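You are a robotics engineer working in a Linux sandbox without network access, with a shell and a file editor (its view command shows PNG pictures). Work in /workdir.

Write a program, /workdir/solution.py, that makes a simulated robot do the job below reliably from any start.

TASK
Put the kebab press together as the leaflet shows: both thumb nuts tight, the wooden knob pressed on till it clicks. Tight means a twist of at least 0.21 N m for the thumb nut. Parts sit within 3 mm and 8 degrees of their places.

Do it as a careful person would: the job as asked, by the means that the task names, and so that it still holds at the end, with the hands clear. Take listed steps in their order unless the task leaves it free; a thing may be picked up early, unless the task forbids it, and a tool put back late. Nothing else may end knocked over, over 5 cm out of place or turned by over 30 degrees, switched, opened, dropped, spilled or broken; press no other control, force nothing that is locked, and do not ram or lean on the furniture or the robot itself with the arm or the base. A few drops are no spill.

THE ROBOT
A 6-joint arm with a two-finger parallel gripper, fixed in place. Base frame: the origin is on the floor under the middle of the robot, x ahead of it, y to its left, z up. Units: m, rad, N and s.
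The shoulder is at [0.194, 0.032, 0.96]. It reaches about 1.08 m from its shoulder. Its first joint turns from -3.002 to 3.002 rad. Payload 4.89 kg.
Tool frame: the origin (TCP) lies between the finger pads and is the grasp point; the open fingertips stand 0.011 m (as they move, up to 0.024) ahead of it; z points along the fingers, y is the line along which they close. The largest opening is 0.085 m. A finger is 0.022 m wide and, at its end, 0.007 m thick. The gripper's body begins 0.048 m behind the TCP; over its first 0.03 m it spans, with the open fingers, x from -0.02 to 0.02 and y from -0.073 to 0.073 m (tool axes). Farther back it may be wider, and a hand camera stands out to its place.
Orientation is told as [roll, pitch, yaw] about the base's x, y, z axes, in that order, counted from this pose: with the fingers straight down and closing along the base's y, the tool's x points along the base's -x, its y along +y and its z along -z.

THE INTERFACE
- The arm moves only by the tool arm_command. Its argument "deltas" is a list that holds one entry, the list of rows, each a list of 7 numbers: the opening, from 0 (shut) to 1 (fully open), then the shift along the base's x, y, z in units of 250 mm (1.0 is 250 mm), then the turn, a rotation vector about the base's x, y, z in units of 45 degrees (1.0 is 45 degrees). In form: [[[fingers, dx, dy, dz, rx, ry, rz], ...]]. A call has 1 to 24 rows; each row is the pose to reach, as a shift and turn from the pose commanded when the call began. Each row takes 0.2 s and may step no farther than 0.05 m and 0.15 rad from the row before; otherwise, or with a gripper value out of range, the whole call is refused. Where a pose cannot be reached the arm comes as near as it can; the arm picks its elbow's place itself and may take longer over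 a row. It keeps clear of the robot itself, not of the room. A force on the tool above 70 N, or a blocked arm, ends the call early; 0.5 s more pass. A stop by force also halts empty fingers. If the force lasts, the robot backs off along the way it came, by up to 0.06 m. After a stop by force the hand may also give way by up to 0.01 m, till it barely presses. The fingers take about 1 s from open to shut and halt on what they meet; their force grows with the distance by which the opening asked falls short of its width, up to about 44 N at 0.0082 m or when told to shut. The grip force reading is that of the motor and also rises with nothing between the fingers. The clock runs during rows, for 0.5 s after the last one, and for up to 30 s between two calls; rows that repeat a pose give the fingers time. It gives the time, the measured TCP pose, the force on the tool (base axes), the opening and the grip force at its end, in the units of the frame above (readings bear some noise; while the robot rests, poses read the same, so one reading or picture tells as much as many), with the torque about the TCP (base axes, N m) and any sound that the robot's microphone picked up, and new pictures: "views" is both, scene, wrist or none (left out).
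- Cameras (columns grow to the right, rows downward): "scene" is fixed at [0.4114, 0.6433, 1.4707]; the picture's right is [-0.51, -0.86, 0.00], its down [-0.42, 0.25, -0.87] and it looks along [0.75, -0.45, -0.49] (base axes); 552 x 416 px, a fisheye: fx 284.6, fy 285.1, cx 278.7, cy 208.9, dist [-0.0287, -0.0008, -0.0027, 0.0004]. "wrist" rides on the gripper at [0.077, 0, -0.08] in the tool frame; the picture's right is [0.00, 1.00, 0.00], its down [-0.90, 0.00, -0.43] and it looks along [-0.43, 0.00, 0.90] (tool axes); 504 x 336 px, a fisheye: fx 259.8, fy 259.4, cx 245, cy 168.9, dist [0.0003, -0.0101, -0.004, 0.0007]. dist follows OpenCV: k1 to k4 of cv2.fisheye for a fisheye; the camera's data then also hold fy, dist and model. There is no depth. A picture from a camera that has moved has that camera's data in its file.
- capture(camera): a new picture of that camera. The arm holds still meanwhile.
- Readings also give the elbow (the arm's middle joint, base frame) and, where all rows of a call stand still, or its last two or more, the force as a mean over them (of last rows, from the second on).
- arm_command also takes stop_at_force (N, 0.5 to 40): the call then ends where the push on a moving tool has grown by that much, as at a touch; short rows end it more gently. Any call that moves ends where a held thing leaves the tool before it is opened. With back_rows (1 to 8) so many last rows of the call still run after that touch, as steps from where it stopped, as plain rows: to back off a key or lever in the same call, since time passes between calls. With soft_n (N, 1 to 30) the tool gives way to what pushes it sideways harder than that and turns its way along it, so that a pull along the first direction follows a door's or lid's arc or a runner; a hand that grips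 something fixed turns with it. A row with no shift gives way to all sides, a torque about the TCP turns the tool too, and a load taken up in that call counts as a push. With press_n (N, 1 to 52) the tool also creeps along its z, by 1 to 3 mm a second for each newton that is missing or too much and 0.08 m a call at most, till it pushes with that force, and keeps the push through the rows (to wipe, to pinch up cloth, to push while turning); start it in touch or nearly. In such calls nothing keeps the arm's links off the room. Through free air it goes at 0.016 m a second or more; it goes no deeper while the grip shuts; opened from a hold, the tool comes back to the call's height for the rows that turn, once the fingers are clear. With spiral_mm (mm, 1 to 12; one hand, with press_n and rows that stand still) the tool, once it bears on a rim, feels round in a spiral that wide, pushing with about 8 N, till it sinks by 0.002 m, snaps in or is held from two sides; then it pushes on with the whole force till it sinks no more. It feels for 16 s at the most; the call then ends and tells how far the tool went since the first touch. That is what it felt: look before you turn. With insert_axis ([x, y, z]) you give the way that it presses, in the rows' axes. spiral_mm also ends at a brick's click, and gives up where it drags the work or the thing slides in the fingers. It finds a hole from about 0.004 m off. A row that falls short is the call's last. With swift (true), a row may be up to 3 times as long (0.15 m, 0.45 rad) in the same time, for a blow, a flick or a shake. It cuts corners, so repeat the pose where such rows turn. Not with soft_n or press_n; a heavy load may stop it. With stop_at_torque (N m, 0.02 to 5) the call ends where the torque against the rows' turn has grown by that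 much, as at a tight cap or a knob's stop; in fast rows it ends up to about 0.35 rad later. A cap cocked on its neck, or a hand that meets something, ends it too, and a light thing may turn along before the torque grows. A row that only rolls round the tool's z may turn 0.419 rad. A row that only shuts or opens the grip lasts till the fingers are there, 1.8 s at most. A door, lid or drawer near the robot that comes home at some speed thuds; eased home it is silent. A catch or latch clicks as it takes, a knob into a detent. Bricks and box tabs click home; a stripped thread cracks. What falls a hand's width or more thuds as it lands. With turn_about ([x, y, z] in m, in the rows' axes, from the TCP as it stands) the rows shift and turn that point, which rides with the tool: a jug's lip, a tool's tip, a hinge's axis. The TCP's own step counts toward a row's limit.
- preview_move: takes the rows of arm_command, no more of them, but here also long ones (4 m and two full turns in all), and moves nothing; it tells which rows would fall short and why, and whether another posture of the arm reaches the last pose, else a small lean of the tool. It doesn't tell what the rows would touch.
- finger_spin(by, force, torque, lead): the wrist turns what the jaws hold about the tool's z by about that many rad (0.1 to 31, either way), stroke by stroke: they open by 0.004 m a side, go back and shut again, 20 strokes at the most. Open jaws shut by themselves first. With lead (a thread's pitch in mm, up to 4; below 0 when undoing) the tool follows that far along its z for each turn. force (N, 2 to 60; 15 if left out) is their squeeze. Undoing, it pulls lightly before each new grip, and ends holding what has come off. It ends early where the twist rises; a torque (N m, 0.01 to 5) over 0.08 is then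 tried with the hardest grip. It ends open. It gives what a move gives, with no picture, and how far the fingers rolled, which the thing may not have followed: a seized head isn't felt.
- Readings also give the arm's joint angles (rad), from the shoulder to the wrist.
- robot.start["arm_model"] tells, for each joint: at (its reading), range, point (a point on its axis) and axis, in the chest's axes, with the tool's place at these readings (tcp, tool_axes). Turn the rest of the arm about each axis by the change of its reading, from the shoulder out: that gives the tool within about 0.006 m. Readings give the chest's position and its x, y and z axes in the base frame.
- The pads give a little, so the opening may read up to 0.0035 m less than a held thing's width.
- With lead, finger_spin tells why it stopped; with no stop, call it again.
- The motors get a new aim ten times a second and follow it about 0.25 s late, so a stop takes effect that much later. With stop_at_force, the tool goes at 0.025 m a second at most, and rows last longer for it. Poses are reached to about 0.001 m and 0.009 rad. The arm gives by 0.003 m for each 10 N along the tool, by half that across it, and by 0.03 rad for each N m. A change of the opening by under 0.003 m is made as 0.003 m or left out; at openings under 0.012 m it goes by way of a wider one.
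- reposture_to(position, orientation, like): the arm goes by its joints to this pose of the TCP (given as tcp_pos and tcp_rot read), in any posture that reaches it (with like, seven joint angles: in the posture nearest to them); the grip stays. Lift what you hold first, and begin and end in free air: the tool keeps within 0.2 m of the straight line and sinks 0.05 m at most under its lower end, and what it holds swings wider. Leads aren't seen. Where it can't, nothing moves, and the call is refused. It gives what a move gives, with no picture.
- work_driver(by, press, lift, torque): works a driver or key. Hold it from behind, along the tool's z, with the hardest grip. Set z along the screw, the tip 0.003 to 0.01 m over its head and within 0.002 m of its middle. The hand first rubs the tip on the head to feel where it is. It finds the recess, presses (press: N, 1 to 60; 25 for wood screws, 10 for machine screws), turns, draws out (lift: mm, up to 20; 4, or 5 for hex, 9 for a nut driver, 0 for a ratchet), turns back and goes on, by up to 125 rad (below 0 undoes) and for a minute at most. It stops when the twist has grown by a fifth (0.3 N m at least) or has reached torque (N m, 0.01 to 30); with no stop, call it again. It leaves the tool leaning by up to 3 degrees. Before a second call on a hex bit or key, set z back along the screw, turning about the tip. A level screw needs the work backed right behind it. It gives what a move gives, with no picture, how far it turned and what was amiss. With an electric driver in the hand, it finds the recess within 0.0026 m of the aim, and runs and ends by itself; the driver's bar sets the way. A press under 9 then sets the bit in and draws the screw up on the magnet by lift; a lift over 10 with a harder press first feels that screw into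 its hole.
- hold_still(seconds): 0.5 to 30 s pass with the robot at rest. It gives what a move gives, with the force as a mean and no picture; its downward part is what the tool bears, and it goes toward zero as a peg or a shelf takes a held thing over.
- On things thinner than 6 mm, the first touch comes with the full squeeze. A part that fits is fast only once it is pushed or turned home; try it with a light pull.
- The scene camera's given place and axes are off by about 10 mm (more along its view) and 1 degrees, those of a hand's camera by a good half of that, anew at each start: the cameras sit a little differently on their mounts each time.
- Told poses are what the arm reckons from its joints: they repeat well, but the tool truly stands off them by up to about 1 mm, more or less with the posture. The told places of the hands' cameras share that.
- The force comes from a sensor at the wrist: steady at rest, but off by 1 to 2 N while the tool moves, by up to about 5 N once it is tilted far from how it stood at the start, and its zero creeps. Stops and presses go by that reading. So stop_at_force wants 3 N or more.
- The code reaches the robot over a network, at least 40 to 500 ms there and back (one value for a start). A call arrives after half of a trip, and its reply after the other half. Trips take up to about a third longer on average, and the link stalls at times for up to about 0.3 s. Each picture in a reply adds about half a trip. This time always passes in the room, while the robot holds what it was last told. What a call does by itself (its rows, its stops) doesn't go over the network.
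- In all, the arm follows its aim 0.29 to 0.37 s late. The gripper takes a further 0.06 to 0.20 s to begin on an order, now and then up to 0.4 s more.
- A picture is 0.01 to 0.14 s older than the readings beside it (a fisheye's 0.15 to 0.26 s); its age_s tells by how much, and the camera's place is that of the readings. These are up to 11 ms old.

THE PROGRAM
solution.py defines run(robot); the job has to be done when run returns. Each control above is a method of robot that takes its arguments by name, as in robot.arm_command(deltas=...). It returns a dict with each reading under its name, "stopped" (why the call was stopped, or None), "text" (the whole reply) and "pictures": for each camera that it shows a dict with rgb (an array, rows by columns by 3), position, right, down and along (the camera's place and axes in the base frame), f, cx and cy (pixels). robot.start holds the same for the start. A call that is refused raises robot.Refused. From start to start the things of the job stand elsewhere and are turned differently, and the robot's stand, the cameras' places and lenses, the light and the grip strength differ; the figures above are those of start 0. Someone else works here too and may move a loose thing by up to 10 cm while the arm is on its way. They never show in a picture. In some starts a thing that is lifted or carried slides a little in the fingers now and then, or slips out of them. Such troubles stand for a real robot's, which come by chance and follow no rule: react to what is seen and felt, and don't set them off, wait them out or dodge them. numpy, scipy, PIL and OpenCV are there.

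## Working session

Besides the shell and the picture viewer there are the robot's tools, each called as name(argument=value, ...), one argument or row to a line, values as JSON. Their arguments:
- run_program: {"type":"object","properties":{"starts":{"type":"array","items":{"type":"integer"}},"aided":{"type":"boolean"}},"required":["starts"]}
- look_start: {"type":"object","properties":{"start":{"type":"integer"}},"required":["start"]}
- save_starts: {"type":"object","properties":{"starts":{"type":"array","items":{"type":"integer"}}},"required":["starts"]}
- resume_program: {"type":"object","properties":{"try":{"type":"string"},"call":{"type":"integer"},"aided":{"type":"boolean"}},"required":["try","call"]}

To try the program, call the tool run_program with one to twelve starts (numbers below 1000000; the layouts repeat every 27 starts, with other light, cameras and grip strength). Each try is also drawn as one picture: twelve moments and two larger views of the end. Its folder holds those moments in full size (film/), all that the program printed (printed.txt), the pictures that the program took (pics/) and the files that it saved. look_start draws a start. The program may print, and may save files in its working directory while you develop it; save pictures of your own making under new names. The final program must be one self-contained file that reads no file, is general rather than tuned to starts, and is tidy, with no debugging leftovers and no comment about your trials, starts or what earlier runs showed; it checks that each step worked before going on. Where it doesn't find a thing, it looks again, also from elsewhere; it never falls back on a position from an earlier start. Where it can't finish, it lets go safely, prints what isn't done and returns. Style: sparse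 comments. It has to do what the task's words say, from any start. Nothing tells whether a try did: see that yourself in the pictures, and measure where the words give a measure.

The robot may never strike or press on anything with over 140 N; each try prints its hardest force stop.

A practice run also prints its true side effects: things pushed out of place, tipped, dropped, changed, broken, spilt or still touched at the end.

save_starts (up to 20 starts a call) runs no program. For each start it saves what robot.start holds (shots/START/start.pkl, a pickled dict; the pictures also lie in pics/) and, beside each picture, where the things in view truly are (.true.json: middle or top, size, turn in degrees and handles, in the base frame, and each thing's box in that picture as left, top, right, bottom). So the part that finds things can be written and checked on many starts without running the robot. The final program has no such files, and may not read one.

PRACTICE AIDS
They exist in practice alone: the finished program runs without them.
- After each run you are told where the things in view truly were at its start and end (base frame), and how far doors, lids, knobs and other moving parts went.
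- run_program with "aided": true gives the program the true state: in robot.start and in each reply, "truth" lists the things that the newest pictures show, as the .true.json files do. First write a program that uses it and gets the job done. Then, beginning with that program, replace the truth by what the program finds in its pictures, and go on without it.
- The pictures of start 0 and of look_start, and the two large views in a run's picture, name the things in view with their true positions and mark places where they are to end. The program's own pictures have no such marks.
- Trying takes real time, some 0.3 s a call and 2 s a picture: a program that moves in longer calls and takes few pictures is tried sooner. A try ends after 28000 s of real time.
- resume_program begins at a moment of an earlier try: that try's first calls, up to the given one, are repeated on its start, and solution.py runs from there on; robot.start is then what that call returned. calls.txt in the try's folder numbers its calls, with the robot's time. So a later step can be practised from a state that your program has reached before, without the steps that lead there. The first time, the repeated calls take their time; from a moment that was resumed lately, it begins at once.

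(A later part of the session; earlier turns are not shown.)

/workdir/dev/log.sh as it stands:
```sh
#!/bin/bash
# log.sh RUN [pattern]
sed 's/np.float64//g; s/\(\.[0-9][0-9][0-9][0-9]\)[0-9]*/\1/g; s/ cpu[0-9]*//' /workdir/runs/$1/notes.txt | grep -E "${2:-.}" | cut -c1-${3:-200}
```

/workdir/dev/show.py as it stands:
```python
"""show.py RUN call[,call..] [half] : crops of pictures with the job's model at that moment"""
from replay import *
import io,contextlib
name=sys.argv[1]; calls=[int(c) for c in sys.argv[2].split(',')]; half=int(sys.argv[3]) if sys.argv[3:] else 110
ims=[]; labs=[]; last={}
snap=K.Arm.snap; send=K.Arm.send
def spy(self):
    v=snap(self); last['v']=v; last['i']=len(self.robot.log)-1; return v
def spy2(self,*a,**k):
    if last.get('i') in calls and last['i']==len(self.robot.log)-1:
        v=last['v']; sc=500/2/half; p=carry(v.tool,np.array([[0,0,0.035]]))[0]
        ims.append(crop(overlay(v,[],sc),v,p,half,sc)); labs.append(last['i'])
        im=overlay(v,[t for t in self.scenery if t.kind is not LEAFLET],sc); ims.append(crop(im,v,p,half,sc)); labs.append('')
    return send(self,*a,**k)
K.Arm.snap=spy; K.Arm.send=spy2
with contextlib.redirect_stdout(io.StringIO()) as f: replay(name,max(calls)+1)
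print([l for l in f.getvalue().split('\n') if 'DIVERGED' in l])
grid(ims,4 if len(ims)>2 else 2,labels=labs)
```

```bash
cd /workdir; dev/log.sh 017_start20 . 170
```

```text
[20 56s] locate stand 0.42 stand [0.7568 0.3351 0.849 ] t0 err[ 0.8 -1.9  0. ] tt0
[20 56s] locate crossbar 0.5 crossbar [0.5023 0.4576 0.773 ] t0 err[ 1.3 -0.4  0. ] tt0
[20 56s] locate nozzle 0.47 nozzle [0.7254 0.0855 0.78  ] t0 err[ 1.4 -1.5  0. ] tt0
[20 56s] mount [ -5.3  -6.9   6.3   0.5 -10.3   0.1]
[20 56s] locate collar 0.54 collar [0.3558 0.3717 0.76  ] t0 err[ 0.8 -1.3 -0. ] tt0
[20 56s] locate thumb nut 0.56 thumb nut [0.7787 0.1666 0.76  ] t0 err[ 0.7 -1.4  0. ] tt0
[20 56s] locate thumb nut 0.55 thumb nut [0.8332 0.0086 0.76  ] t0 err[ 0.2 -1.4  0. ] tt0
[20 56s] locate knob 0.32 knob [ 0.9992 -0.06    0.76  ] t64 err[ 5.2 -5.  -0. ] tt64
[20 56s] locate yoke 0.51 yoke [0.5696 0.5243 0.772 ] t0 err[ 0.6 -0.7 -0. ] tt0
[20 56s] locate spacer 0.62 spacer [0.5608 0.3148 0.781 ] t0 err[ 0.8 -1.2  0. ] tt0
[20 56s] locate spacer 0.61 spacer [0.4773 0.3757 0.781 ] t0 err[ 0.3 -1.3 -0. ] tt0
[20 56s] locate piston 0.47 piston [0.9381 0.0636 0.8145] t0 err[ 1.1 -1.4  0.5] tt0
[20 56s] locate dish 0.34 dish [0.5989 0.1472 0.7635] t0 err[-0.1 -1.8 -0.5] tt0
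[20 56s] locate barrel 0.44 barrel [0.9386 0.241  0.7895] t0 err[ 0.6 -2.   0.5] tt0
[20 56s] holder 0.46 [ 0.1593 -0.1     0.012 ]
[20 56s] rest 0.33 [-0.2578  0.0558  0.012 ]
[32 121s] mount [ -5.3  -6.6   6.5   1.3 -10.4  -0.2]
[32 121s] stand stand [0.7569 0.3355 0.849 ] t0 err[ 0.9 -1.5  0. ] tt0
[38 142s] locate dish 0.4 dish [0.5994 0.1478 0.7635] t0 err[ 0.4 -1.2 -0.5] tt0
[38 142s] == dish ((0.3769), (0.2840), (0,))
[41 151s] confirm 0.44 dish [0.5987 0.1481 0.7635] t0 err[-0.3 -0.9 -0.5] tt0
[44 157s] gripped 0.0052 [-0.1889  0.2552 -0.1188] [0.1 1.1 3.3]
[48 172s] held SLID 0.31 [-0.  -0.5  3.4  0.  17.5 -0.3] dish [0.7567 0.3364 0.7936] t1 err[-0.3  1.4 -2.4] tt0
[50 175s] held  0.32 [-0.   0.  -0.  -0.  -0.2  0. ] dish [0.7566 0.3356 0.7964] t0 err[-0.4  1.6 -2.6] tt1
[50 175s] confirm 0.35 stand [0.7557 0.3346 0.849 ] t0 err[-0.3 -2.4  0. ] tt0
[52 179s] entry 21 at 18.5 off [0.4787 0.738 ] F[0.0, 0.9, 1.4] M[-0.13, 0.0, 0.08] w0.0052 stopped in row 4: touch 
[53 180s] down at 18.4 F[-0.7, 1.3, 1.5] M[-0.08, -0.01, 0.07] w0.0052 stopped in row 2: touch 
[56 185s] confirm 0.4 dish [0.7576 0.3347 0.7815] t0 err[ 0.6 -1.3 -0.5] tt0
[56 185s] seated [-0.2421 -1.0347] [0.8494 0.3341]
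[56 185s] == spacer ((0.2195), (0.0687), (0,))
[59 194s] confirm 0.58 spacer [0.561  0.3151 0.781 ] t0 err[ 1.  -0.9  0. ] tt0
[62 200s] gripped 0.0248 [-0.1294 -0.1995  0.4054] [0.2 0.3 1.2]
[65 207s] held  0.47 [-0.2 -0.4 -0.   0.  -0.3  0. ] spacer [0.7169 0.2758 0.9869] t0 err[ 0.9 -0.2 -0.1] tt1
[65 207s] confirm 0.44 stand [0.7576 0.3357 0.849 ] t0 err[ 1.6 -1.3 -0. ] tt0
[67 210s] entry 194 at 190.0 off [-0.5147 -0.2966] F[0.2, 0.6, 0.6] M[0.0, -0.01, 0.03] w0.0248  
[69 214s] entry 163 at 159.3 off [-0.3147  0.7034] F[0.2, 0.5, 0.6] M[0.0, 0.0, 0.04] w0.0248  
[71 219s] down at 83.2 F[-0.1, 3.4, 1.6] M[0.04, 0.0, 0.01] w0.0248  
[74 224s] confirm 0.32 spacer [0.7157 0.2763 0.799 ] t0 err[-0.3 -1.7 -0. ] tt0
[74 224s] seated [-0.1248  0.7601] [0.3619 0.2217]
[74 224s] == spacer ((0.2200), (0.0697), (0,))
[76 231s] confirm 0.6 spacer [0.4775 0.3762 0.781 ] t0 err[ 0.5 -0.8 -0. ] tt0
[79 237s] gripped 0.0248 [ 0.1432 -0.5289 -0.2176] [-0.1  0.4  0.7]
[82 244s] held  0.55 [-0.1 -0.4 -0.   0.   0.1  0. ] spacer [0.7981 0.3946 0.9877] t0 err[ 1.1 -0.4 -0.3] tt0
[82 244s] confirm 0.48 stand [0.7575 0.3362 0.849 ] t0 err[ 1.5 -0.8  0. ] tt0
[84 247s] entry 194 at 189.4 off [-0.1323  0.4441] F[-0.3, 0.3, 0.2] M[-0.08, -0.02, 0.0] w0.0248  
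[86 250s] entry 163 at 159.0 off [-0.0083  0.1083] F[-0.4, 0.8, 0.1] M[-0.06, -0.01, 0.0] w0.0248  
[88 256s] down at 83.1 F[-1.2, 3.6, 1.4] M[-0.05, -0.06, 0.03] w0.0248  
[91 261s] confirm 0.17 spacer [0.7968 0.3948 0.799 ] t0 err[ 0.8 -1.2  0. ] tt0
[91 261s] DOUBT [-0.5311  0.4294]
[97 276s] confirm 0.22 spacer [0.7967 0.3948 0.799 ] t0 err[ 0.7 -1.2  0. ] tt0
[97 276s] seated [-0.5536  0.5482] [0.2027 0.3429]
[97 276s] == yoke ((0.0045), (0.0341), (0,))
[99 282s] confirm 0.59 yoke [0.5688 0.5246 0.772 ] t0 err[-0.2 -0.4 -0. ] tt0
[102 288s] gripped 0.058 [-0.6945  0.052   0.2273] [-0.8 -0.2  1. ]
[106 297s] held  0.43 [-0.1 -0.2 -0.  -0.   0.4  0.4] yoke [0.7571 0.3354 0.9637] t180 err[ 0.1 -0.6 -0.3] tt0
[106 297s] confirm 0.26 stand [0.7569 0.3363 0.849 ] t0 err[ 0.9 -0.7  0. ] tt0
[108 300s] entry 194 at 189.7 off [ 0.0029 -0.0492] F[0.1, 0.3, -1.7] M[-0.03, 0.01, 0.0] w0.0580  
[110 303s] entry 163 at 159.0 off [0.1476 0.1129] F[-1.7, 1.6, -1.5] M[0.03, -0.04, 0.05] w0.0580  
[112 307s] down at 121.2 F[-0.5, 1.0, -1.9] M[-0.1, -0.02, 0.06] w0.0580  
[115 311s] confirm 0.6 yoke [0.7566 0.3362 0.834 ] t0 err[ 0.6 -1.8  0. ] tt0
[115 311s] seated [0.4796 0.6723] [-0.1969  0.0377]
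[115 311s] == nozzle ((0.1127), (0.0010), (0,))
[117 317s] confirm 0.59 nozzle [0.7252 0.0866 0.78  ] t0 err[ 1.2 -0.4  0. ] tt0
[120 323s] gripped 0.0496 [-0.3053  0.0404  0.1191] [-0.1  0.2  0.7]
[124 332s] held  0.42 [-0.5 -0.3 -0.   0.  -0.3  0. ] nozzle [0.7572 0.3353 0.8721] t0 err[ 1.2 -0.7  0.1] tt1
[124 332s] confirm 0.39 stand [0.7566 0.3357 0.849 ] t0 err[ 0.6 -1.3  0. ] tt0
[126 335s] entry 88 at 84.6 off [-0.0487 -0.0203] F[0.5, 0.3, -1.4] M[-0.01, 0.07, 0.01] w0.0496  
[128 338s] entry 78 at 78.0 off [0.0476 0.3482] F[-0.3, 0.5, -1.4] M[-0.07, -0.03, 0.02] w0.0496 stopped in row 4: touch 
[129 346s] SPIRAL 60.5 [1.1424 1.8003] F[-0.3, 0.0, -0.8] M[0.03, -0.01, 0.02] w0.0491 stopped in row 2: it sank and bears again, or is held from two sides; the commanded
[130 347s] down at 60.0 F[-0.5, -0.1, 0.9] M[0.04, -0.01, 0.02] w0.0491 stopped in row 3: touch 
[133 352s] confirm 0.42 nozzle [0.7573 0.3366 0.832 ] t0 err[ 1.3 -0.4  0. ] tt0
[133 352s] seated [1.2224 0.2996] [ 1.6063 -0.0006]
[133 352s] == barrel ((0.0686), (0.0687), (0,))
[135 357s] confirm 0.44 barrel [0.9388 0.2416 0.7895] t0 err[ 0.8 -1.4  0.5] tt0
[138 363s] gripped 0.0573 [-0.0589  0.1123 -0.2451] [0.2 0.  0.4]
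[141 370s] held  0.45 [ 0.2 -0.6  0.   0.  -0.2 -0. ] barrel [0.758  0.3358 0.9013] t0 err[ 1.  -0.2  0.3] tt1
[141 370s] confirm 0.4 stand [0.7567 0.3358 0.849 ] t0 err[ 0.7 -1.2  0. ] tt0
[143 374s] entry 100 at 96.2 off [ 0.1218 -0.1458] F[-0.1, 0.2, -1.2] M[-0.05, 0.02, 0.03] w0.0573  
[145 376s] down at 88.5 F[0.0, 0.2, 1.0] M[-0.07, -0.04, 0.03] w0.0573 stopped in row 5: touch 
[148 381s] confirm 0.38 barrel [0.7577 0.3354 0.8775] t0 err[ 1.7 -0.6  0.5] tt0
[148 381s] seated [ 0.4105 -0.6613] [ 0.1844 -0.4742]
[148 381s] == piston ((0.0001), (0.0010), (0,))
[150 386s] confirm 0.55 piston [0.9386 0.0642 0.8145] t0 err[ 1.6 -0.8  0.5] tt0
[153 393s] gripped 0.014 [ 0.4364 -0.0427  0.3021] [0.4 0.3 0.8]
[156 400s] held  0.48 [-0.  -0.4  0.   0.  -0.4 -0. ] piston [0.757 0.335 0.99 ] t0 err[1. 0. 0.] tt0
[156 400s] confirm 0.41 stand [0.7571 0.3359 0.849 ] t0 err[ 1.1 -1.1  0. ] tt0
[158 404s] entry 163 at 159.2 off [-0.1071 -0.3672] F[-0.1, 0.6, -0.3] M[-0.05, -0.01, 0.02] w0.0140  
[160 408s] down at 99.6 F[0.5, 0.4, 0.9] M[-0.02, 0.05, 0.01] w0.0140 stopped in row 5: touch 
[163 414s] confirm 0.29 piston [0.757  0.3359 0.9145] t0 err[ 2.  -0.1  0.5] tt0
[163 414s] seated [0.3709 0.1729] [0.301  0.2744]
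[163 414s] == crossbar ((0.1982), (0.0385), (0,))
[165 419s] confirm 0.63 crossbar [0.5026 0.4572 0.773 ] t0 err[ 1.6 -0.8  0. ] tt0
[168 425s] gripped 0.034 [-0.1321 -0.478   0.2735] [0.1 0.4 0.6]
[172 434s] held  0.36 [ 0.1 -0.4  0.  -0.   0.7 -0.3] crossbar [0.757  0.3357 0.9955] t180 err[1.  0.7 0.5] tt0
[172 434s] confirm 0.23 stand [0.7566 0.3361 0.849 ] t0 err[ 0.6 -0.9  0. ] tt0
[174 437s] entry 225 at 221.2 off [-0.1229  0.9803] F[0.2, 0.4, -1.5] M[-0.04, 0.02, 0.03] w0.0340  
[176 441s] entry 194 at 194.4 off [ 0.1052 -0.4172] F[-0.6, 0.2, 0.4] M[0.05, -0.07, 0.03] w0.0340 stopped in row 4: touch 
[177 447s] SPIRAL 163.5 [0.1175 1.1022] F[-0.7, 0.5, 3.8] M[-0.23, 0.2, -0.08] w0.0340 stopped in row 2: it sank and bears again, or is held from two sides; the commanded
[178 448s] down at 163.5 F[0.4, 0.7, 1.0] M[0.07, -0.01, 0.04] w0.0340 stopped in row 2: touch 
[181 454s] confirm 0.46 crossbar [0.7565 0.3346 0.922 ] t0 err[ 0.5 -1.4  0. ] tt0
[181 454s] seated [-0.9216 -0.1707] [0.9149 0.2338]
[181 454s] == thumb nut ((0.0006), (0.1028), (0,))
[183 460s] confirm 0.44 thumb nut [0.7792 0.1669 0.76  ] t0 err[ 1.2 -1.1  0. ] tt0
[186 466s] gripped 0.0295 [-0.2385  0.0272  0.1779] [-0.1  1.2  1.4]
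[189 472s] held  0.45 [ 0.1 -0.1  0.   0.   0.2  0. ] thumb nut [0.7168 0.2764 0.966 ] t0 err[ 0.8  0.4 -0. ] tt0
[189 472s] confirm 0.51 stand [0.7568 0.3363 0.849 ] t0 err[ 0.8 -0.7 -0. ] tt0
[191 476s] entry 194 at 192.3 off [0.0964 0.6959] F[-0.4, 0.9, -0.5] M[-0.01, 0.02, 0.01] w0.0295 stopped in row 4: touch 
[192 477s] down at 189.2 F[-0.7, 3.9, 1.5] M[0.04, 0.01, 0.03] w0.0295  
[193 519s] spin 0.9656 10.001 F[0.2, 0.1, 0.2] M[0.02, 0.04, 0.01] w0.0444  
[194 520s] nut at 184.5 0.44 thumb nut [0.7164 0.276  0.9445] t0 err[ 0.4 -1.   0.5] tt0
[196 564s] spin 0.9648 10.001 F[0.4, -0.1, 0.2] M[0.05, 0.09, 0.01] w0.0444  
[197 565s] nut at 181.5 0.4 thumb nut [0.7164 0.276  0.9415] t0 err[ 0.4 -1.  -0.5] tt0
[199 610s] spin 0.9604 10.001 F[0.4, -0.3, 0.3] M[0.08, 0.06, 0.01] w0.0444  
[200 611s] nut at 180.0 0.4 thumb nut [0.7164 0.276  0.94  ] t0 err[ 0.4 -1.   0. ] tt0
[202 655s] spin 0.9588 10.001 F[0.1, -0.2, 0.0] M[0.05, 0.04, 0.01] w0.0440  
[203 656s] nut at 178.0 0.41 thumb nut [0.7164 0.276  0.938 ] t0 err[ 0.4 -1.   0. ] tt0
[205 683s] spin 0.9593 1.065 F[0.3, -0.6, 0.3] M[0.13, 0.06, 0.01] w0.0444 the twist at the wrist rose to the torque asked for 
[206 684s] nut at 178.5 0.45 thumb nut [0.7164 0.276  0.9385] t0 err[ 0.4 -1.   1.5] tt0
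[208 687s] confirm 0.28 thumb nut [0.7157 0.2764 0.9385] t0 err[-0.3 -0.6  1.5] tt0
[208 687s] seated [-0.016   0.7237] [-0.  0.]
[208 687s] == thumb nut ((2.9464e-05), (0.1028), (0,))
[210 692s] confirm 0.51 thumb nut [0.8334 0.0093 0.76  ] t0 err[ 0.4 -0.7  0. ] tt0
[213 698s] gripped 0.0295 [-0.2899  0.1916 -0.2207] [ 0.8 -0.7  0.7]
[217 707s] held  0.39 [ 0.2 -0.1  0.  -0.   0.1  0. ] thumb nut [0.7974 0.3946 0.9659] t0 err[ 0.4 -0.4  0.9] tt0
[217 707s] confirm 0.43 stand [0.7566 0.3348 0.849 ] t0 err[ 0.6 -2.2  0. ] tt0
[219 710s] entry 194 at 190.4 off [-0.1939  0.6512] F[0.7, 1.8, -0.1] M[0.11, 0.11, 0.03] w0.0295  
[220 711s] down at 188.3 F[0.6, 2.7, 1.2] M[0.14, 0.17, 0.03] w0.0295  
[221 753s] spin 0.9637 10.001 F[0.8, -0.6, -0.2] M[0.16, 0.13, 0.02] w0.0444  
[222 754s] nut at 184.0 0.38 thumb nut [0.7975 0.395  0.944 ] t0 err[ 0.5 -1.   1. ] tt0
[224 798s] spin 0.9639 10.001 F[0.8, -0.7, -0.3] M[0.14, 0.15, 0.0] w0.0448  
[225 799s] nut at 182.0 0.38 thumb nut [0.7975 0.395  0.942 ] t0 err[ 0.5 -1.   1. ] tt0
[227 842s] spin 0.9617 10.001 F[0.5, -0.3, -0.5] M[0.1, 0.07, 0.01] w0.0444  
[228 844s] nut at 179.5 0.37 thumb nut [0.7975 0.395  0.9395] t0 err[ 0.5 -1.   0.5] tt0
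[230 886s] spin 0.9587 10.001 F[0.1, 0.0, -0.3] M[0.06, 0.05, 0.03] w0.0444  
[231 888s] nut at 178.0 0.36 thumb nut [0.7975 0.395  0.938 ] t0 err[ 0.5 -1.   1. ] tt0
[233 902s] spin 0.959 0.14 F[0.0, -0.2, 0.0] M[0.08, 0.0, 0.02] w0.0444 the twist at the wrist rose to the torque asked for 
[234 904s] nut at 178.0 0.38 thumb nut [0.7975 0.395  0.938 ] t0 err[ 0.5 -1.   1. ] tt0
[236 907s] confirm 0.38 thumb nut [0.7973 0.395  0.938 ] t0 err[ 0.3 -1.   1. ] tt0
[236 907s] seated [-0.0708  0.1827] [-0.  0.]
[236 907s] == collar ((0.1983), (0.0188), (0,))
[238 912s] confirm 0.52 collar [0.356  0.3713 0.76  ] t0 err[ 1.  -1.7 -0. ] tt0
[241 918s] gripped 0.0316 [ 0.1093  0.0408 -0.1361] [0.8 0.4 0.6]
[245 927s] held SLID 0.41 [ -0.    0.7  -0.2   0.  -37.    0. ] collar [0.7579 0.336  0.9976] t2 err[ 0.9 -2.   0.6] tt0
[247 930s] held  0.38 [ 0.1  0.1  0.   0.   0.1 -0. ] collar [0.7571 0.3352 0.9973] t0 err[ 1.1 -1.8  0.3] tt2
[247 930s] confirm 0.42 stand [0.7562 0.3348 0.849 ] t0 err[ 0.2 -2.2  0. ] tt0
[249 933s] entry 225 at 220.6 off [-0.3676 -0.7795] F[0.6, 0.0, 0.2] M[0.0, 0.05, 0.03] w0.0316  
[251 937s] down at 178.0 F[0.7, -0.7, 0.4] M[-0.01, 0.01, 0.02] w0.0316 stopped in row 5: touch 
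[254 942s] confirm 0.51 collar [0.7565 0.3345 0.937 ] t0 err[ 0.5 -1.5  0. ] tt0
[254 942s] seated [-1.0102 -0.1692] [0.3449 0.0593]
[260 960s] locate knob 0.32 knob [ 0.9941 -0.0557  0.76  ] t64 err[ 0.1 -0.7 -0. ] tt64
[260 960s] move over [ 0.8651 -0.0299  0.769 ] 0.2674 ((0.0551), (0.0891), (0,))
[262 969s] confirm 0.29 knob [ 0.9958 -0.0562  0.76  ] t64 err[ 1.8 -1.2 -0. ] tt64
[265 975s] gripped 0.0476 [-0.524   0.5408 -0.0942] [ 0.   0.2 -0.6]
[269 984s] held  0.31 [-0.   0.1 -0.  -0.  -0.1  0. ] knob [ 0.8531 -0.0419  0.7941] t74 err[-0.9 -1.9 -0.9] tt74
[278 1006s] locate knob 0.44 knob [ 0.8579 -0.0392  0.772 ] t64 err[ 0.9 -1.2 -1. ] tt63
[278 1006s] == knob ((0.2760), (0.3619), (0,))
[280 1011s] confirm 0.46 knob [ 0.8583 -0.0384  0.772 ] t64 err[ 1.3 -0.4 -1. ] tt63
[283 1017s] gripped 0.0472 [-0.1206 -0.2086  0.0678] [-0.3 -0.2 -0.7]
[287 1027s] held  0.42 [-0.   0.1 -0.  -0.  -0.1 -0. ] knob [0.757  0.3354 1.0068] t0 err[-0.  -0.6 -1.2] tt1
[287 1027s] confirm 0.36 stand [0.7581 0.3358 0.849 ] t0 err[ 2.1 -1.2  0. ] tt0
[289 1030s] entry 225 at 220.7 off [0.0539 0.2287] F[-0.1, 0.2, -0.7] M[-0.02, -0.01, 0.01] w0.0472  
[290 1032s] down at 213.6 F[-0.3, 0.0, 3.2] M[0.02, -0.07, -0.01] w0.0472  
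[293 1037s] confirm 0.4 knob [0.7567 0.3351 0.983 ] t0 err[-0.3 -0.9 -1. ] tt0
[293 1037s] seated [-0.3735 -0.0433] [0.187  0.2606]
[295 1042s] knob touch F[0.5, 0.6, 0.8] M[-0.03, 0.08, 0.0] w0.0000 stopped in row 7: touch 
[301 1049s] knob F[-0.1, 0.0, 14.9] M[-0.08, 0.12, 0.01] w0.0000  heard: snap
```

```bash
cd /workdir && for s in 7 12; do echo "=== $s"; dev/log.sh 017_start$s '==|TROUBLE|locate|held|move' 180 | tail -n +14; done; cat runs/017_start7/printed.txt | tail -20
```

```text
=== 7
[34 129s] == dish ((0.3707), (0.2747), (0,))
[36 141s] TROUBLE the dish is no longer there
[45 159s] locate dish 0.44 dish [ 0.6418 -0.2401  0.7635] t0 err[ 0.8 -0.1 -0.5] tt0
[45 159s] == dish ((0.3824), (0.3439), (0,))
[54 183s] held SLID 0.5 [ -0.   -0.4  -0.2  -0.  -42.3  -0.4] dish [ 0.7635 -0.3054  0.7964] t2 err[-0.5 -0.4  1.4] tt2
[56 186s] held  0.49 [ 0.2  0.1  0.  -0.   0.1 -0.3] dish [ 0.7633 -0.3037  0.7965] t0 err[-0.7  0.3  0.5] tt1
[62 196s] == spacer ((0.2201), (0.0696), (0,))
[70 215s] held  0.44 [ 0.   0.5 -0.  -0.   0.2  0. ] spacer [ 0.7604 -0.3753  0.9865] t0 err[ 1.4 -0.3  0.5] tt0
[79 232s] == spacer ((0.2203), (0.0690), (0,))
[87 251s] held  0.45 [ 0.   0.  -0.   0.  -0.1  0. ] spacer [ 0.767  -0.2316  0.9862] t0 err[ 1.  -0.6  0.2] tt1
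[101 283s] == yoke ((0.0180), (0.0324), (0,))
[109 303s] held  0.52 [ 0.1 -0.5 -0.   0.   1.2  0.3] yoke [ 0.7644 -0.3043  0.9639] t180 err[ 0.4  0.7 -0.1] tt0
[118 325s] locate stand 0 None
[134 379s] locate stand 0 None
[140 399s] locate stand 0 None
[156 453s] TROUBLE the arm was stopped in row 14: the held thing left the tool
[165 474s] locate yoke 0.51 yoke [ 0.664  -0.2948  0.7712] t8 err[1.  0.2 0.2] tt8
[172 492s] locate yoke 0.24 yoke [ 0.6643 -0.2943  0.772 ] t0 err[1.3 0.7 1. ] tt8
[180 515s] locate yoke 0.5 yoke [ 0.664  -0.2947  0.7708] t9 err[ 1.   0.3 -0.2] tt8
[180 515s] == yoke ((0.0151), (0.0328), (0,))
[187 531s] TROUBLE the arm was stopped in row 18: the held thing left the tool
[196 550s] locate yoke 0.38 yoke [ 0.7046 -0.2025  0.772 ] t0 err[-1.4  2.5  4. ] tt159
[196 550s] == yoke ((0.0925), (0.0737), (0,))
[201 563s] TROUBLE the fingers missed the yoke
[210 587s] locate yoke 0.58 yoke [ 0.6909 -0.1859  0.758 ] t0 err[ 0.9  0.1 -0. ] tt180
[210 587s] == yoke ((0.1635), (0.1139), (0,))
[218 605s] held  0.29 [-0.4 -0.4 -0.   0.  -0.8  0.2] yoke [ 0.7637 -0.3036  0.9639] t180 err[ 0.7 -1.6  1.9] tt177
=== 12
[30 123s] == dish ((0.3662), (0.2747), (0,))
[39 155s] held SLID 0.4 [ 0.   0.   2.3  0.  65.9 -0.4] dish [ 0.7086 -0.2214  0.7942] t3 err[ 0.6 -0.4 -0.8] tt4
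[41 158s] held  0.44 [ 0.4  0.3 -0.  -0.  -0.1 -0.5] dish [ 0.7072 -0.223   0.7972] t0 err[ 0.2 -0.  -0.8] tt1
[47 168s] == spacer ((0.2193), (0.0699), (0,))
[55 186s] held  0.4 [-0.1  0.7 -0.  -0.  -0.2 -0. ] spacer [ 0.6443 -0.2573  0.9875] t0 err[ 1.3 -0.3  0.5] tt0
[64 204s] == spacer ((0.2194), (0.0688), (0,))
[72 223s] held  0.25 [-0.   0.2 -0.  -0.  -0.   0. ] spacer [ 0.7706 -0.189   0.9874] t0 err[ 0.6 -1.  -0.6] tt1
[81 240s] == yoke ((0.0206), (0.0323), (0,))
[89 259s] held  0.37 [ 0.2  0.6  0.  -0.   1.4 -0.1] yoke [ 0.7079 -0.2237  0.9644] t0 err[-0.1 -0.7 -0.6] tt0
[97 277s] locate stand 0 None
[98 283s] TROUBLE the arm was stopped in row 14: the held thing left the tool
[107 303s] locate yoke 0.35 yoke [ 0.6174 -0.0662  0.772 ] t0 err[ 0.4 -2.2 -0. ] tt31
[114 323s] locate yoke 0.24 yoke [ 0.6169 -0.0682  0.772 ] t0 err[-0.1 -4.2 -0. ] tt31
[122 347s] locate yoke 0.42 yoke [ 0.4072 -0.4604  0.7729] t13 err[-209.8 -396.4    0.9] tt31
[122 347s] == yoke ((0.0048), (0.0728), (0,))
[125 357s] TROUBLE the yoke is no longer there
[134 377s] locate yoke 0.45 yoke [ 0.613  -0.0639  0.758 ] t0 err[ -4.    0.1 -14. ] tt31
[134 377s] TROUBLE there is no way to grip the yoke
[143 400s] locate yoke 0.36 yoke [ 0.6174 -0.0668  0.772 ] t0 err[ 0.4 -2.8 -0. ] tt31
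[143 400s] == yoke ((0.3071), (0.1006), (0,))
[148 415s] TROUBLE the fingers missed the yoke
[157 438s] locate yoke 0.57 yoke [ 0.6151 -0.0766  0.758 ] t0 err[ 1.1 -0.6 -0. ] tt0
[157 438s] == yoke ((0.1564), (0.2777), (0,))
[165 456s] held SLID 0.17 [-0.  -0.   3.3 -0.  -0.7  0. ] yoke [ 0.7061 -0.2206  0.961 ] t179 err[ 1.1 -0.6 -2. ] tt15
[167 459s] held  0.16 [-0.  -0.   0.   0.   0.2 -0.1] yoke [ 0.7072 -0.2231  0.9636] t180 err[ 1.2 -0.1 -1.4] tt15
the arm was stopped in row 14: the held thing left the tool; trying again
the arm was stopped in row 18: the held thing left the tool; trying again
the fingers missed the yoke; trying again
Traceback (most recent call last):
  File "solution.py", line 1342, in run
    job.put(step)
    ~~~~~~~^^^^^^
  File "solution.py", line 1319, in put
    reached = self.insert(step)
  File "solution.py", line 1186, in insert
    self.find_press()
    ~~~~~~~~~~~~~~~^^
  File "solution.py", line 1280, in find_press
    self.things.remove(old)
    ~~~~~~~~~~~~~~~~~~^^^^^
ValueError: list.remove(x): x not in list
```

```bash
cd /workdir && dev/log.sh 017_start3 . 190 | sed -n '18,110p'
```

```text
[30 119s] stand stand [ 0.7063 -0.1487  0.849 ] t0 err[ 1.3  1.3 -0. ] tt0
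[36 140s] locate dish 0.37 dish [ 0.531  -0.173   0.7635] t0 err[ 1.   1.  -0.5] tt0
[36 140s] == dish ((0.3650), (0.2828), (0,))
[38 148s] confirm 0.44 dish [ 0.5308 -0.173   0.7635] t0 err[ 0.8  1.  -0.5] tt0
[41 154s] gripped 0.0053 [ 0.2252 -0.3239  0.3591] [ 0.3  1.2 -0.4]
[44 161s] held  0.38 [ 0.2  0.5 -0.  -0.  -0.9 -0.4] dish [ 0.7063 -0.149   0.7968] t0 err[ 1.3  1.  -0.2] tt1
[44 161s] confirm 0.4 stand [ 0.7068 -0.1488  0.849 ] t0 err[ 1.8  1.2 -0. ] tt0
[46 164s] entry 21 at 18.8 off [-0.1647 -0.1618] F[-0.3, 2.6, 2.9] M[-0.34, 0.01, -0.13] w0.0053  
[47 165s] down at 18.7 F[0.4, 2.0, -0.1] M[-0.31, 0.05, -0.1] w0.0053 stopped in row 2: touch 
[50 170s] confirm 0.35 dish [ 0.7063 -0.1485  0.7815] t0 err[ 1.3  1.5 -0.5] tt0
[50 170s] seated [0.1692 0.0195] [-0.3161  0.2222]
[50 170s] == spacer ((0.3036), (0.4650), (0,))
[52 174s] confirm 0.55 spacer [ 0.5514 -0.0538  0.781 ] t0 err[1.4 1.2 0. ] tt0
[55 180s] gripped 0.0251 [-0.1159 -0.33   -0.3114] [ 0.6 -1.2  0. ]
[59 189s] held  0.35 [ 0.1  0.4  0.  -0.   0.5 -0. ] spacer [ 0.7062 -0.2201  0.9869] t0 err[ 0.2  0.9 -0.1] tt1
[59 189s] confirm 0.42 stand [ 0.7063 -0.1484  0.849 ] t0 err[ 1.3  1.6 -0. ] tt0
[61 192s] entry 194 at 190.0 off [0.4456 0.171 ] F[0.8, 0.3, -0.5] M[-0.03, 0.11, 0.01] w0.0247  
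[63 196s] entry 163 at 158.9 off [-0.3561  0.0835] F[0.1, -0.2, -0.9] M[0.04, 0.02, 0.01] w0.0247  
[65 201s] down at 85.9 F[0.0, -1.1, -0.9] M[0.08, 0.05, -0.01] w0.0247 stopped in row 3: touch 
[68 206s] confirm 0.27 spacer [ 0.7064 -0.2203  0.799 ] t0 err[1.4 1.7 0. ] tt0
[68 206s] seated [ 0.3914 -0.098 ] [-0.4159  1.0564]
[68 206s] == spacer ((0.2194), (0.0692), (0,))
[70 211s] confirm 0.01 spacer [ 0.5484 -0.0517  0.781 ] t0 err[-156.6  170.3  -18. ] tt0
[70 211s] TROUBLE the spacer is no longer there
[79 230s] locate spacer 0.47 spacer [ 0.8875 -0.0807  0.7523] t90 err[ 1.5  1.3 -0.7] tt90
[86 249s] locate spacer 0.46 spacer [ 0.8869 -0.0807  0.7523] t90 err[ 0.9  1.3 -0.7] tt90
[86 249s] move over [ 0.8049 -0.3681  0.7639] 0.2674 ((0.0862), (0.1189), (0,))
[88 256s] confirm 0.4 spacer [ 0.8872 -0.0811  0.7523] t90 err[ 1.2  0.9 -0.7] tt90
[91 262s] gripped 0.0247 [ 0.0573  0.4027 -0.033 ] [ 0.7 -0.2 -0.9]
[94 270s] held SLID 0.41 [-0.   0.8 -2.3  0.  22.6 -0.1] spacer [ 0.7775 -0.3662  0.7942] t74 err[1.5 0.8 1.2] tt105
[103 292s] locate spacer 0.48 spacer [ 0.7733 -0.3774  0.7643] t90 err[1.3 1.6 0.3] tt90
[103 292s] == spacer ((1.3782), (0.4086), (0,))
[107 305s] confirm 0.49 spacer [ 0.7734 -0.3777  0.7643] t90 err[1.4 1.3 0.3] tt90
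[110 311s] gripped 0.0243 [-0.3472  0.2562 -0.8444] [ 0.1  1.3 -0.8]
[114 323s] held SLID 0.49 [  0.    0.8  -0.6  -0.  -55.5  -0. ] spacer [ 0.7069 -0.0761  0.9879] t177 err[ 0.9  0.9 -0.1] tt180
[116 325s] held  0.53 [-0.   0.4  0.   0.   0.3 -0. ] spacer [ 0.7062 -0.0765  0.9869] t180 err[ 1.2  0.5 -0.1] tt177
[116 325s] confirm 0.25 stand [ 0.7063 -0.1459  0.849 ] t0 err[ 1.3  4.1 -0. ] tt0
[124 343s] locate stand 0.39 stand [ 0.7063 -0.1483  0.849 ] t0 err[ 1.3  1.7 -0. ] tt0
[131 366s] held  0.45 [-0.1 -0.5 -0.  -0.  -0.3  0. ] spacer [ 0.7059 -0.0765  0.9872] t180 err[-0.1  0.5  0.2] tt177
[131 366s] confirm 0.11 stand [ 0.7066 -0.1485  0.849 ] t0 err[1.6 1.5 0. ] tt0
[140 386s] locate stand 0.4 stand [ 0.7064 -0.1484  0.849 ] t0 err[ 1.4  1.6 -0. ] tt0
[147 411s] held  0.4 [-0.1 -0.2 -0.  -0.   0.1  0. ] spacer [ 0.707  -0.076   0.9868] t180 err[-1.  -0.  -0.2] tt176
[147 411s] confirm 0.12 stand [ 0.7088 -0.1459  0.849 ] t0 err[ 3.8  4.1 -0. ] tt0
[156 431s] locate stand 0.39 stand [ 0.7062 -0.1485  0.849 ] t0 err[ 1.2  1.5 -0. ] tt0
[163 454s] held  0.48 [-0.  -0.1  0.  -0.   0.3  0. ] spacer [ 0.7062 -0.077   0.987 ] t180 err[-0.8  0.   0. ] tt177
[163 454s] confirm 0.11 stand [ 0.7065 -0.1487  0.849 ] t0 err[1.5 1.3 0. ] tt0
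[172 474s] locate stand 0.39 stand [ 0.7065 -0.1485  0.849 ] t0 err[ 1.5  1.5 -0. ] tt0
[177 494s] TROUBLE the spacer does not go in
[181 507s] held SLID 0.39 [-0.  -0.7  4.  -0.  -4.6  0.1] spacer [ 0.7767 -0.3676  0.7874] t106 err[ 0.7  0.4 -2.6] tt102
[190 529s] locate spacer 0.45 spacer [ 0.7758 -0.3663  0.7643] t90 err[1.8 1.7 0.3] tt90
[190 529s] == spacer ((1.3787), (0.4015), (0,))
[194 542s] confirm 0.48 spacer [ 0.7759 -0.3667  0.7643] t90 err[1.9 1.3 0.3] tt90
[197 548s] gripped 0.0243 [ 0.2647 -0.0226  0.3156] [-0.4  1.8 -1.3]
[201 559s] held SLID 0.55 [  0.    0.9  -0.6  -0.  -51.4  -0. ] spacer [ 0.707  -0.0763  0.9879] t177 err[ 1.   0.7 -0.1] tt180
[203 562s] held  0.55 [ 0.   0.2  0.   0.  -0.1 -0. ] spacer [ 0.7061 -0.0767  0.9867] t180 err[ 1.1  0.3 -0.3] tt177
[203 562s] confirm 0.25 stand [ 0.706  -0.1482  0.849 ] t0 err[1.  1.8 0. ] tt0
[205 565s] entry 194 at 190.6 off [-0.0384 -0.2597] F[-1.4, -2.2, -1.5] M[0.11, -0.04, 0.12] w0.0243  
[207 569s] entry 163 at 163.6 off [0.3143 0.0923] F[-0.8, -2.0, -1.0] M[0.02, -0.02, 0.09] w0.0243 stopped in row 4: touch 
[208 579s] SPIRAL 93.0 [ 0.2582 -1.9091] F[-0.5, -2.1, -2.4] M[0.01, 0.01, 0.02] w0.0243   chest axes: [[1.0, 0.0, 0.0], [0.0, 1.0, 0.0], [0.0, 0.0, 1.0]]
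[209 580s] down at 92.4 F[-0.3, -1.8, -2.3] M[-0.01, 0.03, -0.03] w0.0243 stopped in row 2: touch 
[212 588s] held  0.48 [ 0.1  0.1 -0.  -0.  -0.8 -0. ] spacer [ 0.7064 -0.076   0.9873] t180 err[ 1.4  0.  -0.7] tt177
[212 588s] confirm 0.26 stand [ 0.7062 -0.147   0.849 ] t0 err[1.2 3.  0. ] tt0
[214 591s] entry 194 at 189.7 off [0.0414 0.4455] F[-1.2, -1.3, -1.8] M[0.02, -0.04, 0.1] w0.0243  
[216 594s] entry 163 at 163.6 off [0.4569 0.4006] F[-1.1, -2.3, -0.7] M[0.05, -0.06, 0.12] w0.0243 stopped in row 4: touch 
[217 604s] SPIRAL 93.6 [ 0.4466 -2.0834] F[-1.3, -2.2, -2.1] M[0.04, -0.03, 0.09] w0.0243   chest axes: [[1.0, 0.0, 0.0], [0.0, 1.0, 0.0], [0.0, 0.0, 1.0]]
[218 606s] down at 90.6 F[-1.2, -2.8, -2.3] M[0.07, -0.05, 0.09] w0.0243 stopped in row 2: touch 
[221 613s] held  0.51 [ 0.1  0.1 -0.   0.  -0.8 -0. ] spacer [ 0.7065 -0.0764  0.9875] t179 err[ 1.5  0.6 -0.5] tt178
[221 613s] confirm 0.25 stand [ 0.7062 -0.1479  0.849 ] t0 err[1.2 2.1 0. ] tt0
[223 616s] entry 194 at 189.5 off [-0.4769 -0.1452] F[-1.2, -2.0, -2.2] M[0.04, -0.04, 0.1] w0.0239  
[225 620s] entry 163 at 163.4 off [0.202  0.3309] F[-0.1, -1.9, -0.8] M[0.06, 0.01, 0.0] w0.0239 stopped in row 4: touch 
[226 630s] SPIRAL 90.5 [ 0.2443 -1.4848] F[-1.2, -1.7, -1.7] M[0.07, -0.03, 0.1] w0.0239   chest axes: [[1.0, 0.0, 0.0], [0.0, 1.0, 0.0], [0.0, 0.0, 1.0]]
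[227 631s] down at 83.7 F[-0.1, -4.7, -0.1] M[-0.14, -0.01, 0.06] w0.0239  
[230 636s] confirm 0.41 spacer [ 0.7069 -0.0771  0.799 ] t0 err[ 1.9 -0.1 -0. ] tt180
[230 636s] seated [-0.5106 -0.7939] [-1.3646  0.012 ]
[230 636s] == yoke ((0.0056), (0.0298), (0,))
[232 640s] confirm 0.56 yoke [0.7766 0.111  0.772 ] t0 err[1.6 1.  0. ] tt0
[235 646s] gripped 0.0581 [ 0.1817  0.0355 -0.7715] [ 0.8 -0.4 -0.3]
[238 654s] held  0.16 [ 0.1  0.7 -0.  -0.   0.9  0.2] yoke [ 0.7074 -0.1482  0.9641] t0 err[1.4 0.8 0.1] tt0
[238 654s] confirm 0.24 stand [ 0.7061 -0.1498  0.849 ] t0 err[1.1 0.2 0. ] tt0
[240 657s] entry 194 at 190.3 off [ 0.0944 -0.2006] F[0.7, -0.5, -3.4] M[0.09, 0.1, 0.0] w0.0581  
[242 661s] entry 163 at 159.5 off [0.0571 0.0366] F[-0.6, -0.5, -2.9] M[0.1, 0.06, -0.04] w0.0581  
[244 664s] down at 121.2 F[-0.9, -0.5, -2.9] M[0.04, 0.14, -0.11] w0.0581  
[247 669s] confirm 0.56 yoke [ 0.7063 -0.1484  0.834 ] t0 err[1.3 1.6 0. ] tt0
[247 669s] seated [0.1604 0.0363] [0.002  0.1437]
[247 669s] == nozzle ((0.1127), (0.0006), (0,))
[249 674s] confirm 0.52 nozzle [ 0.5766 -0.3089  0.78  ] t0 err[ 1.6  1.1 -0. ] tt0
[252 680s] gripped 0.0498 [-0.0528 -0.093   0.0178] [ 1.6 -0.4  0.1]
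[256 689s] held SLID 0.29 [ 0.   0.9 -2.2  0.  -8.9  0. ] nozzle [ 0.7076 -0.1486  0.8744] t1 err[0.6 1.4 2.4] tt0
[256 689s] TROUBLE the nozzle cannot be put there as it is held
[259 697s] held  0.31 [ 0.4  0.2  0.   0.  -0.6 -0. ] nozzle [ 0.7771 -0.3675  0.7917] t0 err[1.1 1.5 2.7] tt1
[262 704s] == nozzle ((0.1081), (4.6305e-05), (0,))
[264 707s] confirm 0.54 nozzle [ 0.7779 -0.3684  0.772 ] t0 err[1.9 0.6 0. ] tt0
[267 713s] gripped 0.049 [ 0.0789 -0.2292 -0.4817] [ 0.2 -0.4 -0.1]
```

```bash
cd /workdir && export OMP_NUM_THREADS=1 OPENBLAS_NUM_THREADS=1 && dev/log.sh 017_start17 . 250 | tail -4; python3 - <<'E'
import json,numpy as np
L=json.load(open('/workdir/runs/017_start17/log.json'))
for n,k,r in L[-6:]:
    d=np.array(k['deltas'][0]); print(n,len(d),d[-1]*[1,250,250,250,785,785,785],r['tcp_pos'],r['tcp_rot'],r['force'],r['width'],(r['stopped'] or '')[:200])
print(L[-1][2]['text'])
print(L[-2][2]['truth'][0] if L[-2][2].get('truth') else None)
E
ls runs/017_start17; python3 -c "
import json
for s in (0,3,17):
  for t in json.load(open('/workdir/shots/%d/pics/000_scene.true.json'%s)) if isinstance(json.load(open('/workdir/shots/%d/pics/000_scene.true.json'%s)),list) else json.load(open('/workdir/shots/%d/pics/000_scene.true.json'%s))['things']:
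    if not any(w in t['name'] for w in ('spacer','nut','collar','knob','piston','barrel','dish','yoke','crossbar')): print(s,t)
"
```

```text
[27 108s] mount [ 0.6  1.4  0.7 -8.3  0.3 -7.9]
[27 108s] stand stand [ 0.8696 -0.2749  0.849 ] t0 err[ 1.6 -0.9  0. ] tt0
[27 108s] drag [-0.0568  0.0218  0.    ] 0.9563
[31 128s] dragged F[11.9, -17.9, 0.2] M[-0.27, -0.21, -0.3] w0.0127  
arm_command 13 [ 3.12941000e-01  3.63695000e+01 -6.23697500e+01 -6.57425000e+01
  1.87658175e+02 -3.35700540e+02  2.19380025e+02] [0.8921, -0.3507, 0.9093] [-0.004, 0.524, -2.431] [-1.4, 0.3, 0.4] 0.0264 
arm_command 13 [  0.312941  18.572     16.0915   -43.44375   -2.88252   -1.958575
   0.8635  ] [0.9104, -0.335, 0.8659] [-0.004, 0.524, -2.431] [-1.5, -0.1, 0.3] 0.0264 
arm_command 4 [0. 0. 0. 0. 0. 0. 0.] [0.9097, -0.3341, 0.8657] [-0.005, 0.524, -2.431] [-4.0, 2.3, 0.1] 0.0127 
arm_command 16 [  0.      -56.80125  21.83775   0.        0.        0.        0.     ] [0.8564, -0.3201, 0.8662] [0.012, 0.52, -2.435] [11.9, -17.9, 0.2] 0.0127 
arm_command 4 [0.312941 0.       0.       0.       0.       0.       0.      ] [0.8565, -0.3204, 0.8654] [0.009, 0.522, -2.438] [-1.2, 0.1, 0.1] 0.0268 
arm_command 6 [  0.312941 -19.3005   -15.7855    43.3395     0.         0.
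   0.      ] [0.8339, -0.3287, 0.9088] [-0.002, 0.52, -2.426] [-1.4, -0.1, -0.2] 0.0268 
clock: 133.2
tcp_pos: [0.8339, -0.3287, 0.9088]
tcp_rot: [-0.002, 0.52, -2.426]
force: [-1.4, -0.1, -0.2]
moment: [0.0, -0.17, -0.04]
width: 0.0268
grasp_force: 0.1
joint angles: [-0.707, 0.84, 0.0, 1.079, 2.0, 1.056, 1.74]
elbow: [0.305, -0.2, 1.244]
joints allow a turn about the tool's z of: [1.222, -4.712]
chest position: [-0.0002, -0.0001, 0.9599]
chest axes: [[1.0, 0.0, 0.0], [0.0, 1.0, 0.0], [0.0, 0.0, 1.0]]
{'name': 'press stand', 'centre': [0.828, -0.252, 0.849], 'size': [0.2, 0.124, 0.194], 'yaw': 119.0, 'tilt': 0, 'foot_top_z': [0.752, 0.946]}
calls.txt
film
film.png
log.json
notes.txt
pics
printed.txt
solution.py
0 {'name': 'press stand', 'centre': [0.753, -0.302, 0.849], 'size': [0.2, 0.124, 0.194], 'yaw': -90.0, 'tilt': 0, 'foot_top_z': [0.752, 0.946], 'box': [414, 225, 461, 290]}
0 {'name': 'brass nozzle', 'centre': [0.623, -0.462, 0.78], 'size': [0.05, 0.05, 0.04], 'yaw': -90.0, 'tilt': 0, 'foot_top_z': [0.76, 0.8], 'box': [474, 256, 485, 268]}
0 {'name': 'white nozzle holder', 'centre': [0.623, -0.462, 0.765], 'size': [0.06, 0.06, 0.026], 'yaw': -90.0, 'tilt': 0, 'foot_top_z': [0.752, 0.778], 'box': [467, 262, 485, 277]}
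3 {'name': 'press stand', 'centre': [0.705, -0.15, 0.849], 'size': [0.2, 0.124, 0.194], 'yaw': -90.0, 'tilt': 0, 'foot_top_z': [0.752, 0.946], 'box': [89, 191, 161, 267]}
3 {'name': 'brass nozzle', 'centre': [0.575, -0.31, 0.78], 'size': [0.05, 0.05, 0.04], 'yaw': -90.0, 'tilt': 0, 'foot_top_z': [0.76, 0.8], 'box': [160, 256, 180, 274]}
3 {'name': 'white plate rest', 'centre': [0.73, 0.11, 0.759], 'size': [0.11, 0.17, 0.014], 'yaw': -90.0, 'tilt': 0, 'foot_top_z': [0.752, 0.766], 'box': [47, 232, 86, 271]}
17 {'name': 'press stand', 'centre': [0.868, -0.274, 0.849], 'size': [0.2, 0.124, 0.194], 'yaw': 131.0, 'tilt': 0, 'foot_top_z': [0.752, 0.946], 'box': [254, 252, 332, 329]}
17 {'name': 'brass nozzle', 'centre': [0.612, -0.272, 0.78], 'size': [0.05, 0.05, 0.04], 'yaw': -135.0, 'tilt': 0, 'foot_top_z': [0.76, 0.8], 'box': [205, 342, 229, 363]}
```

```bash
cd /workdir/dev && export OMP_NUM_THREADS=1 OPENBLAS_NUM_THREADS=1 && time python3 show.py 017_start20 91,94,97,106 110
```

```text
[]
real	0m49.590s
user	0m48.592s
sys	0m0.396s
```

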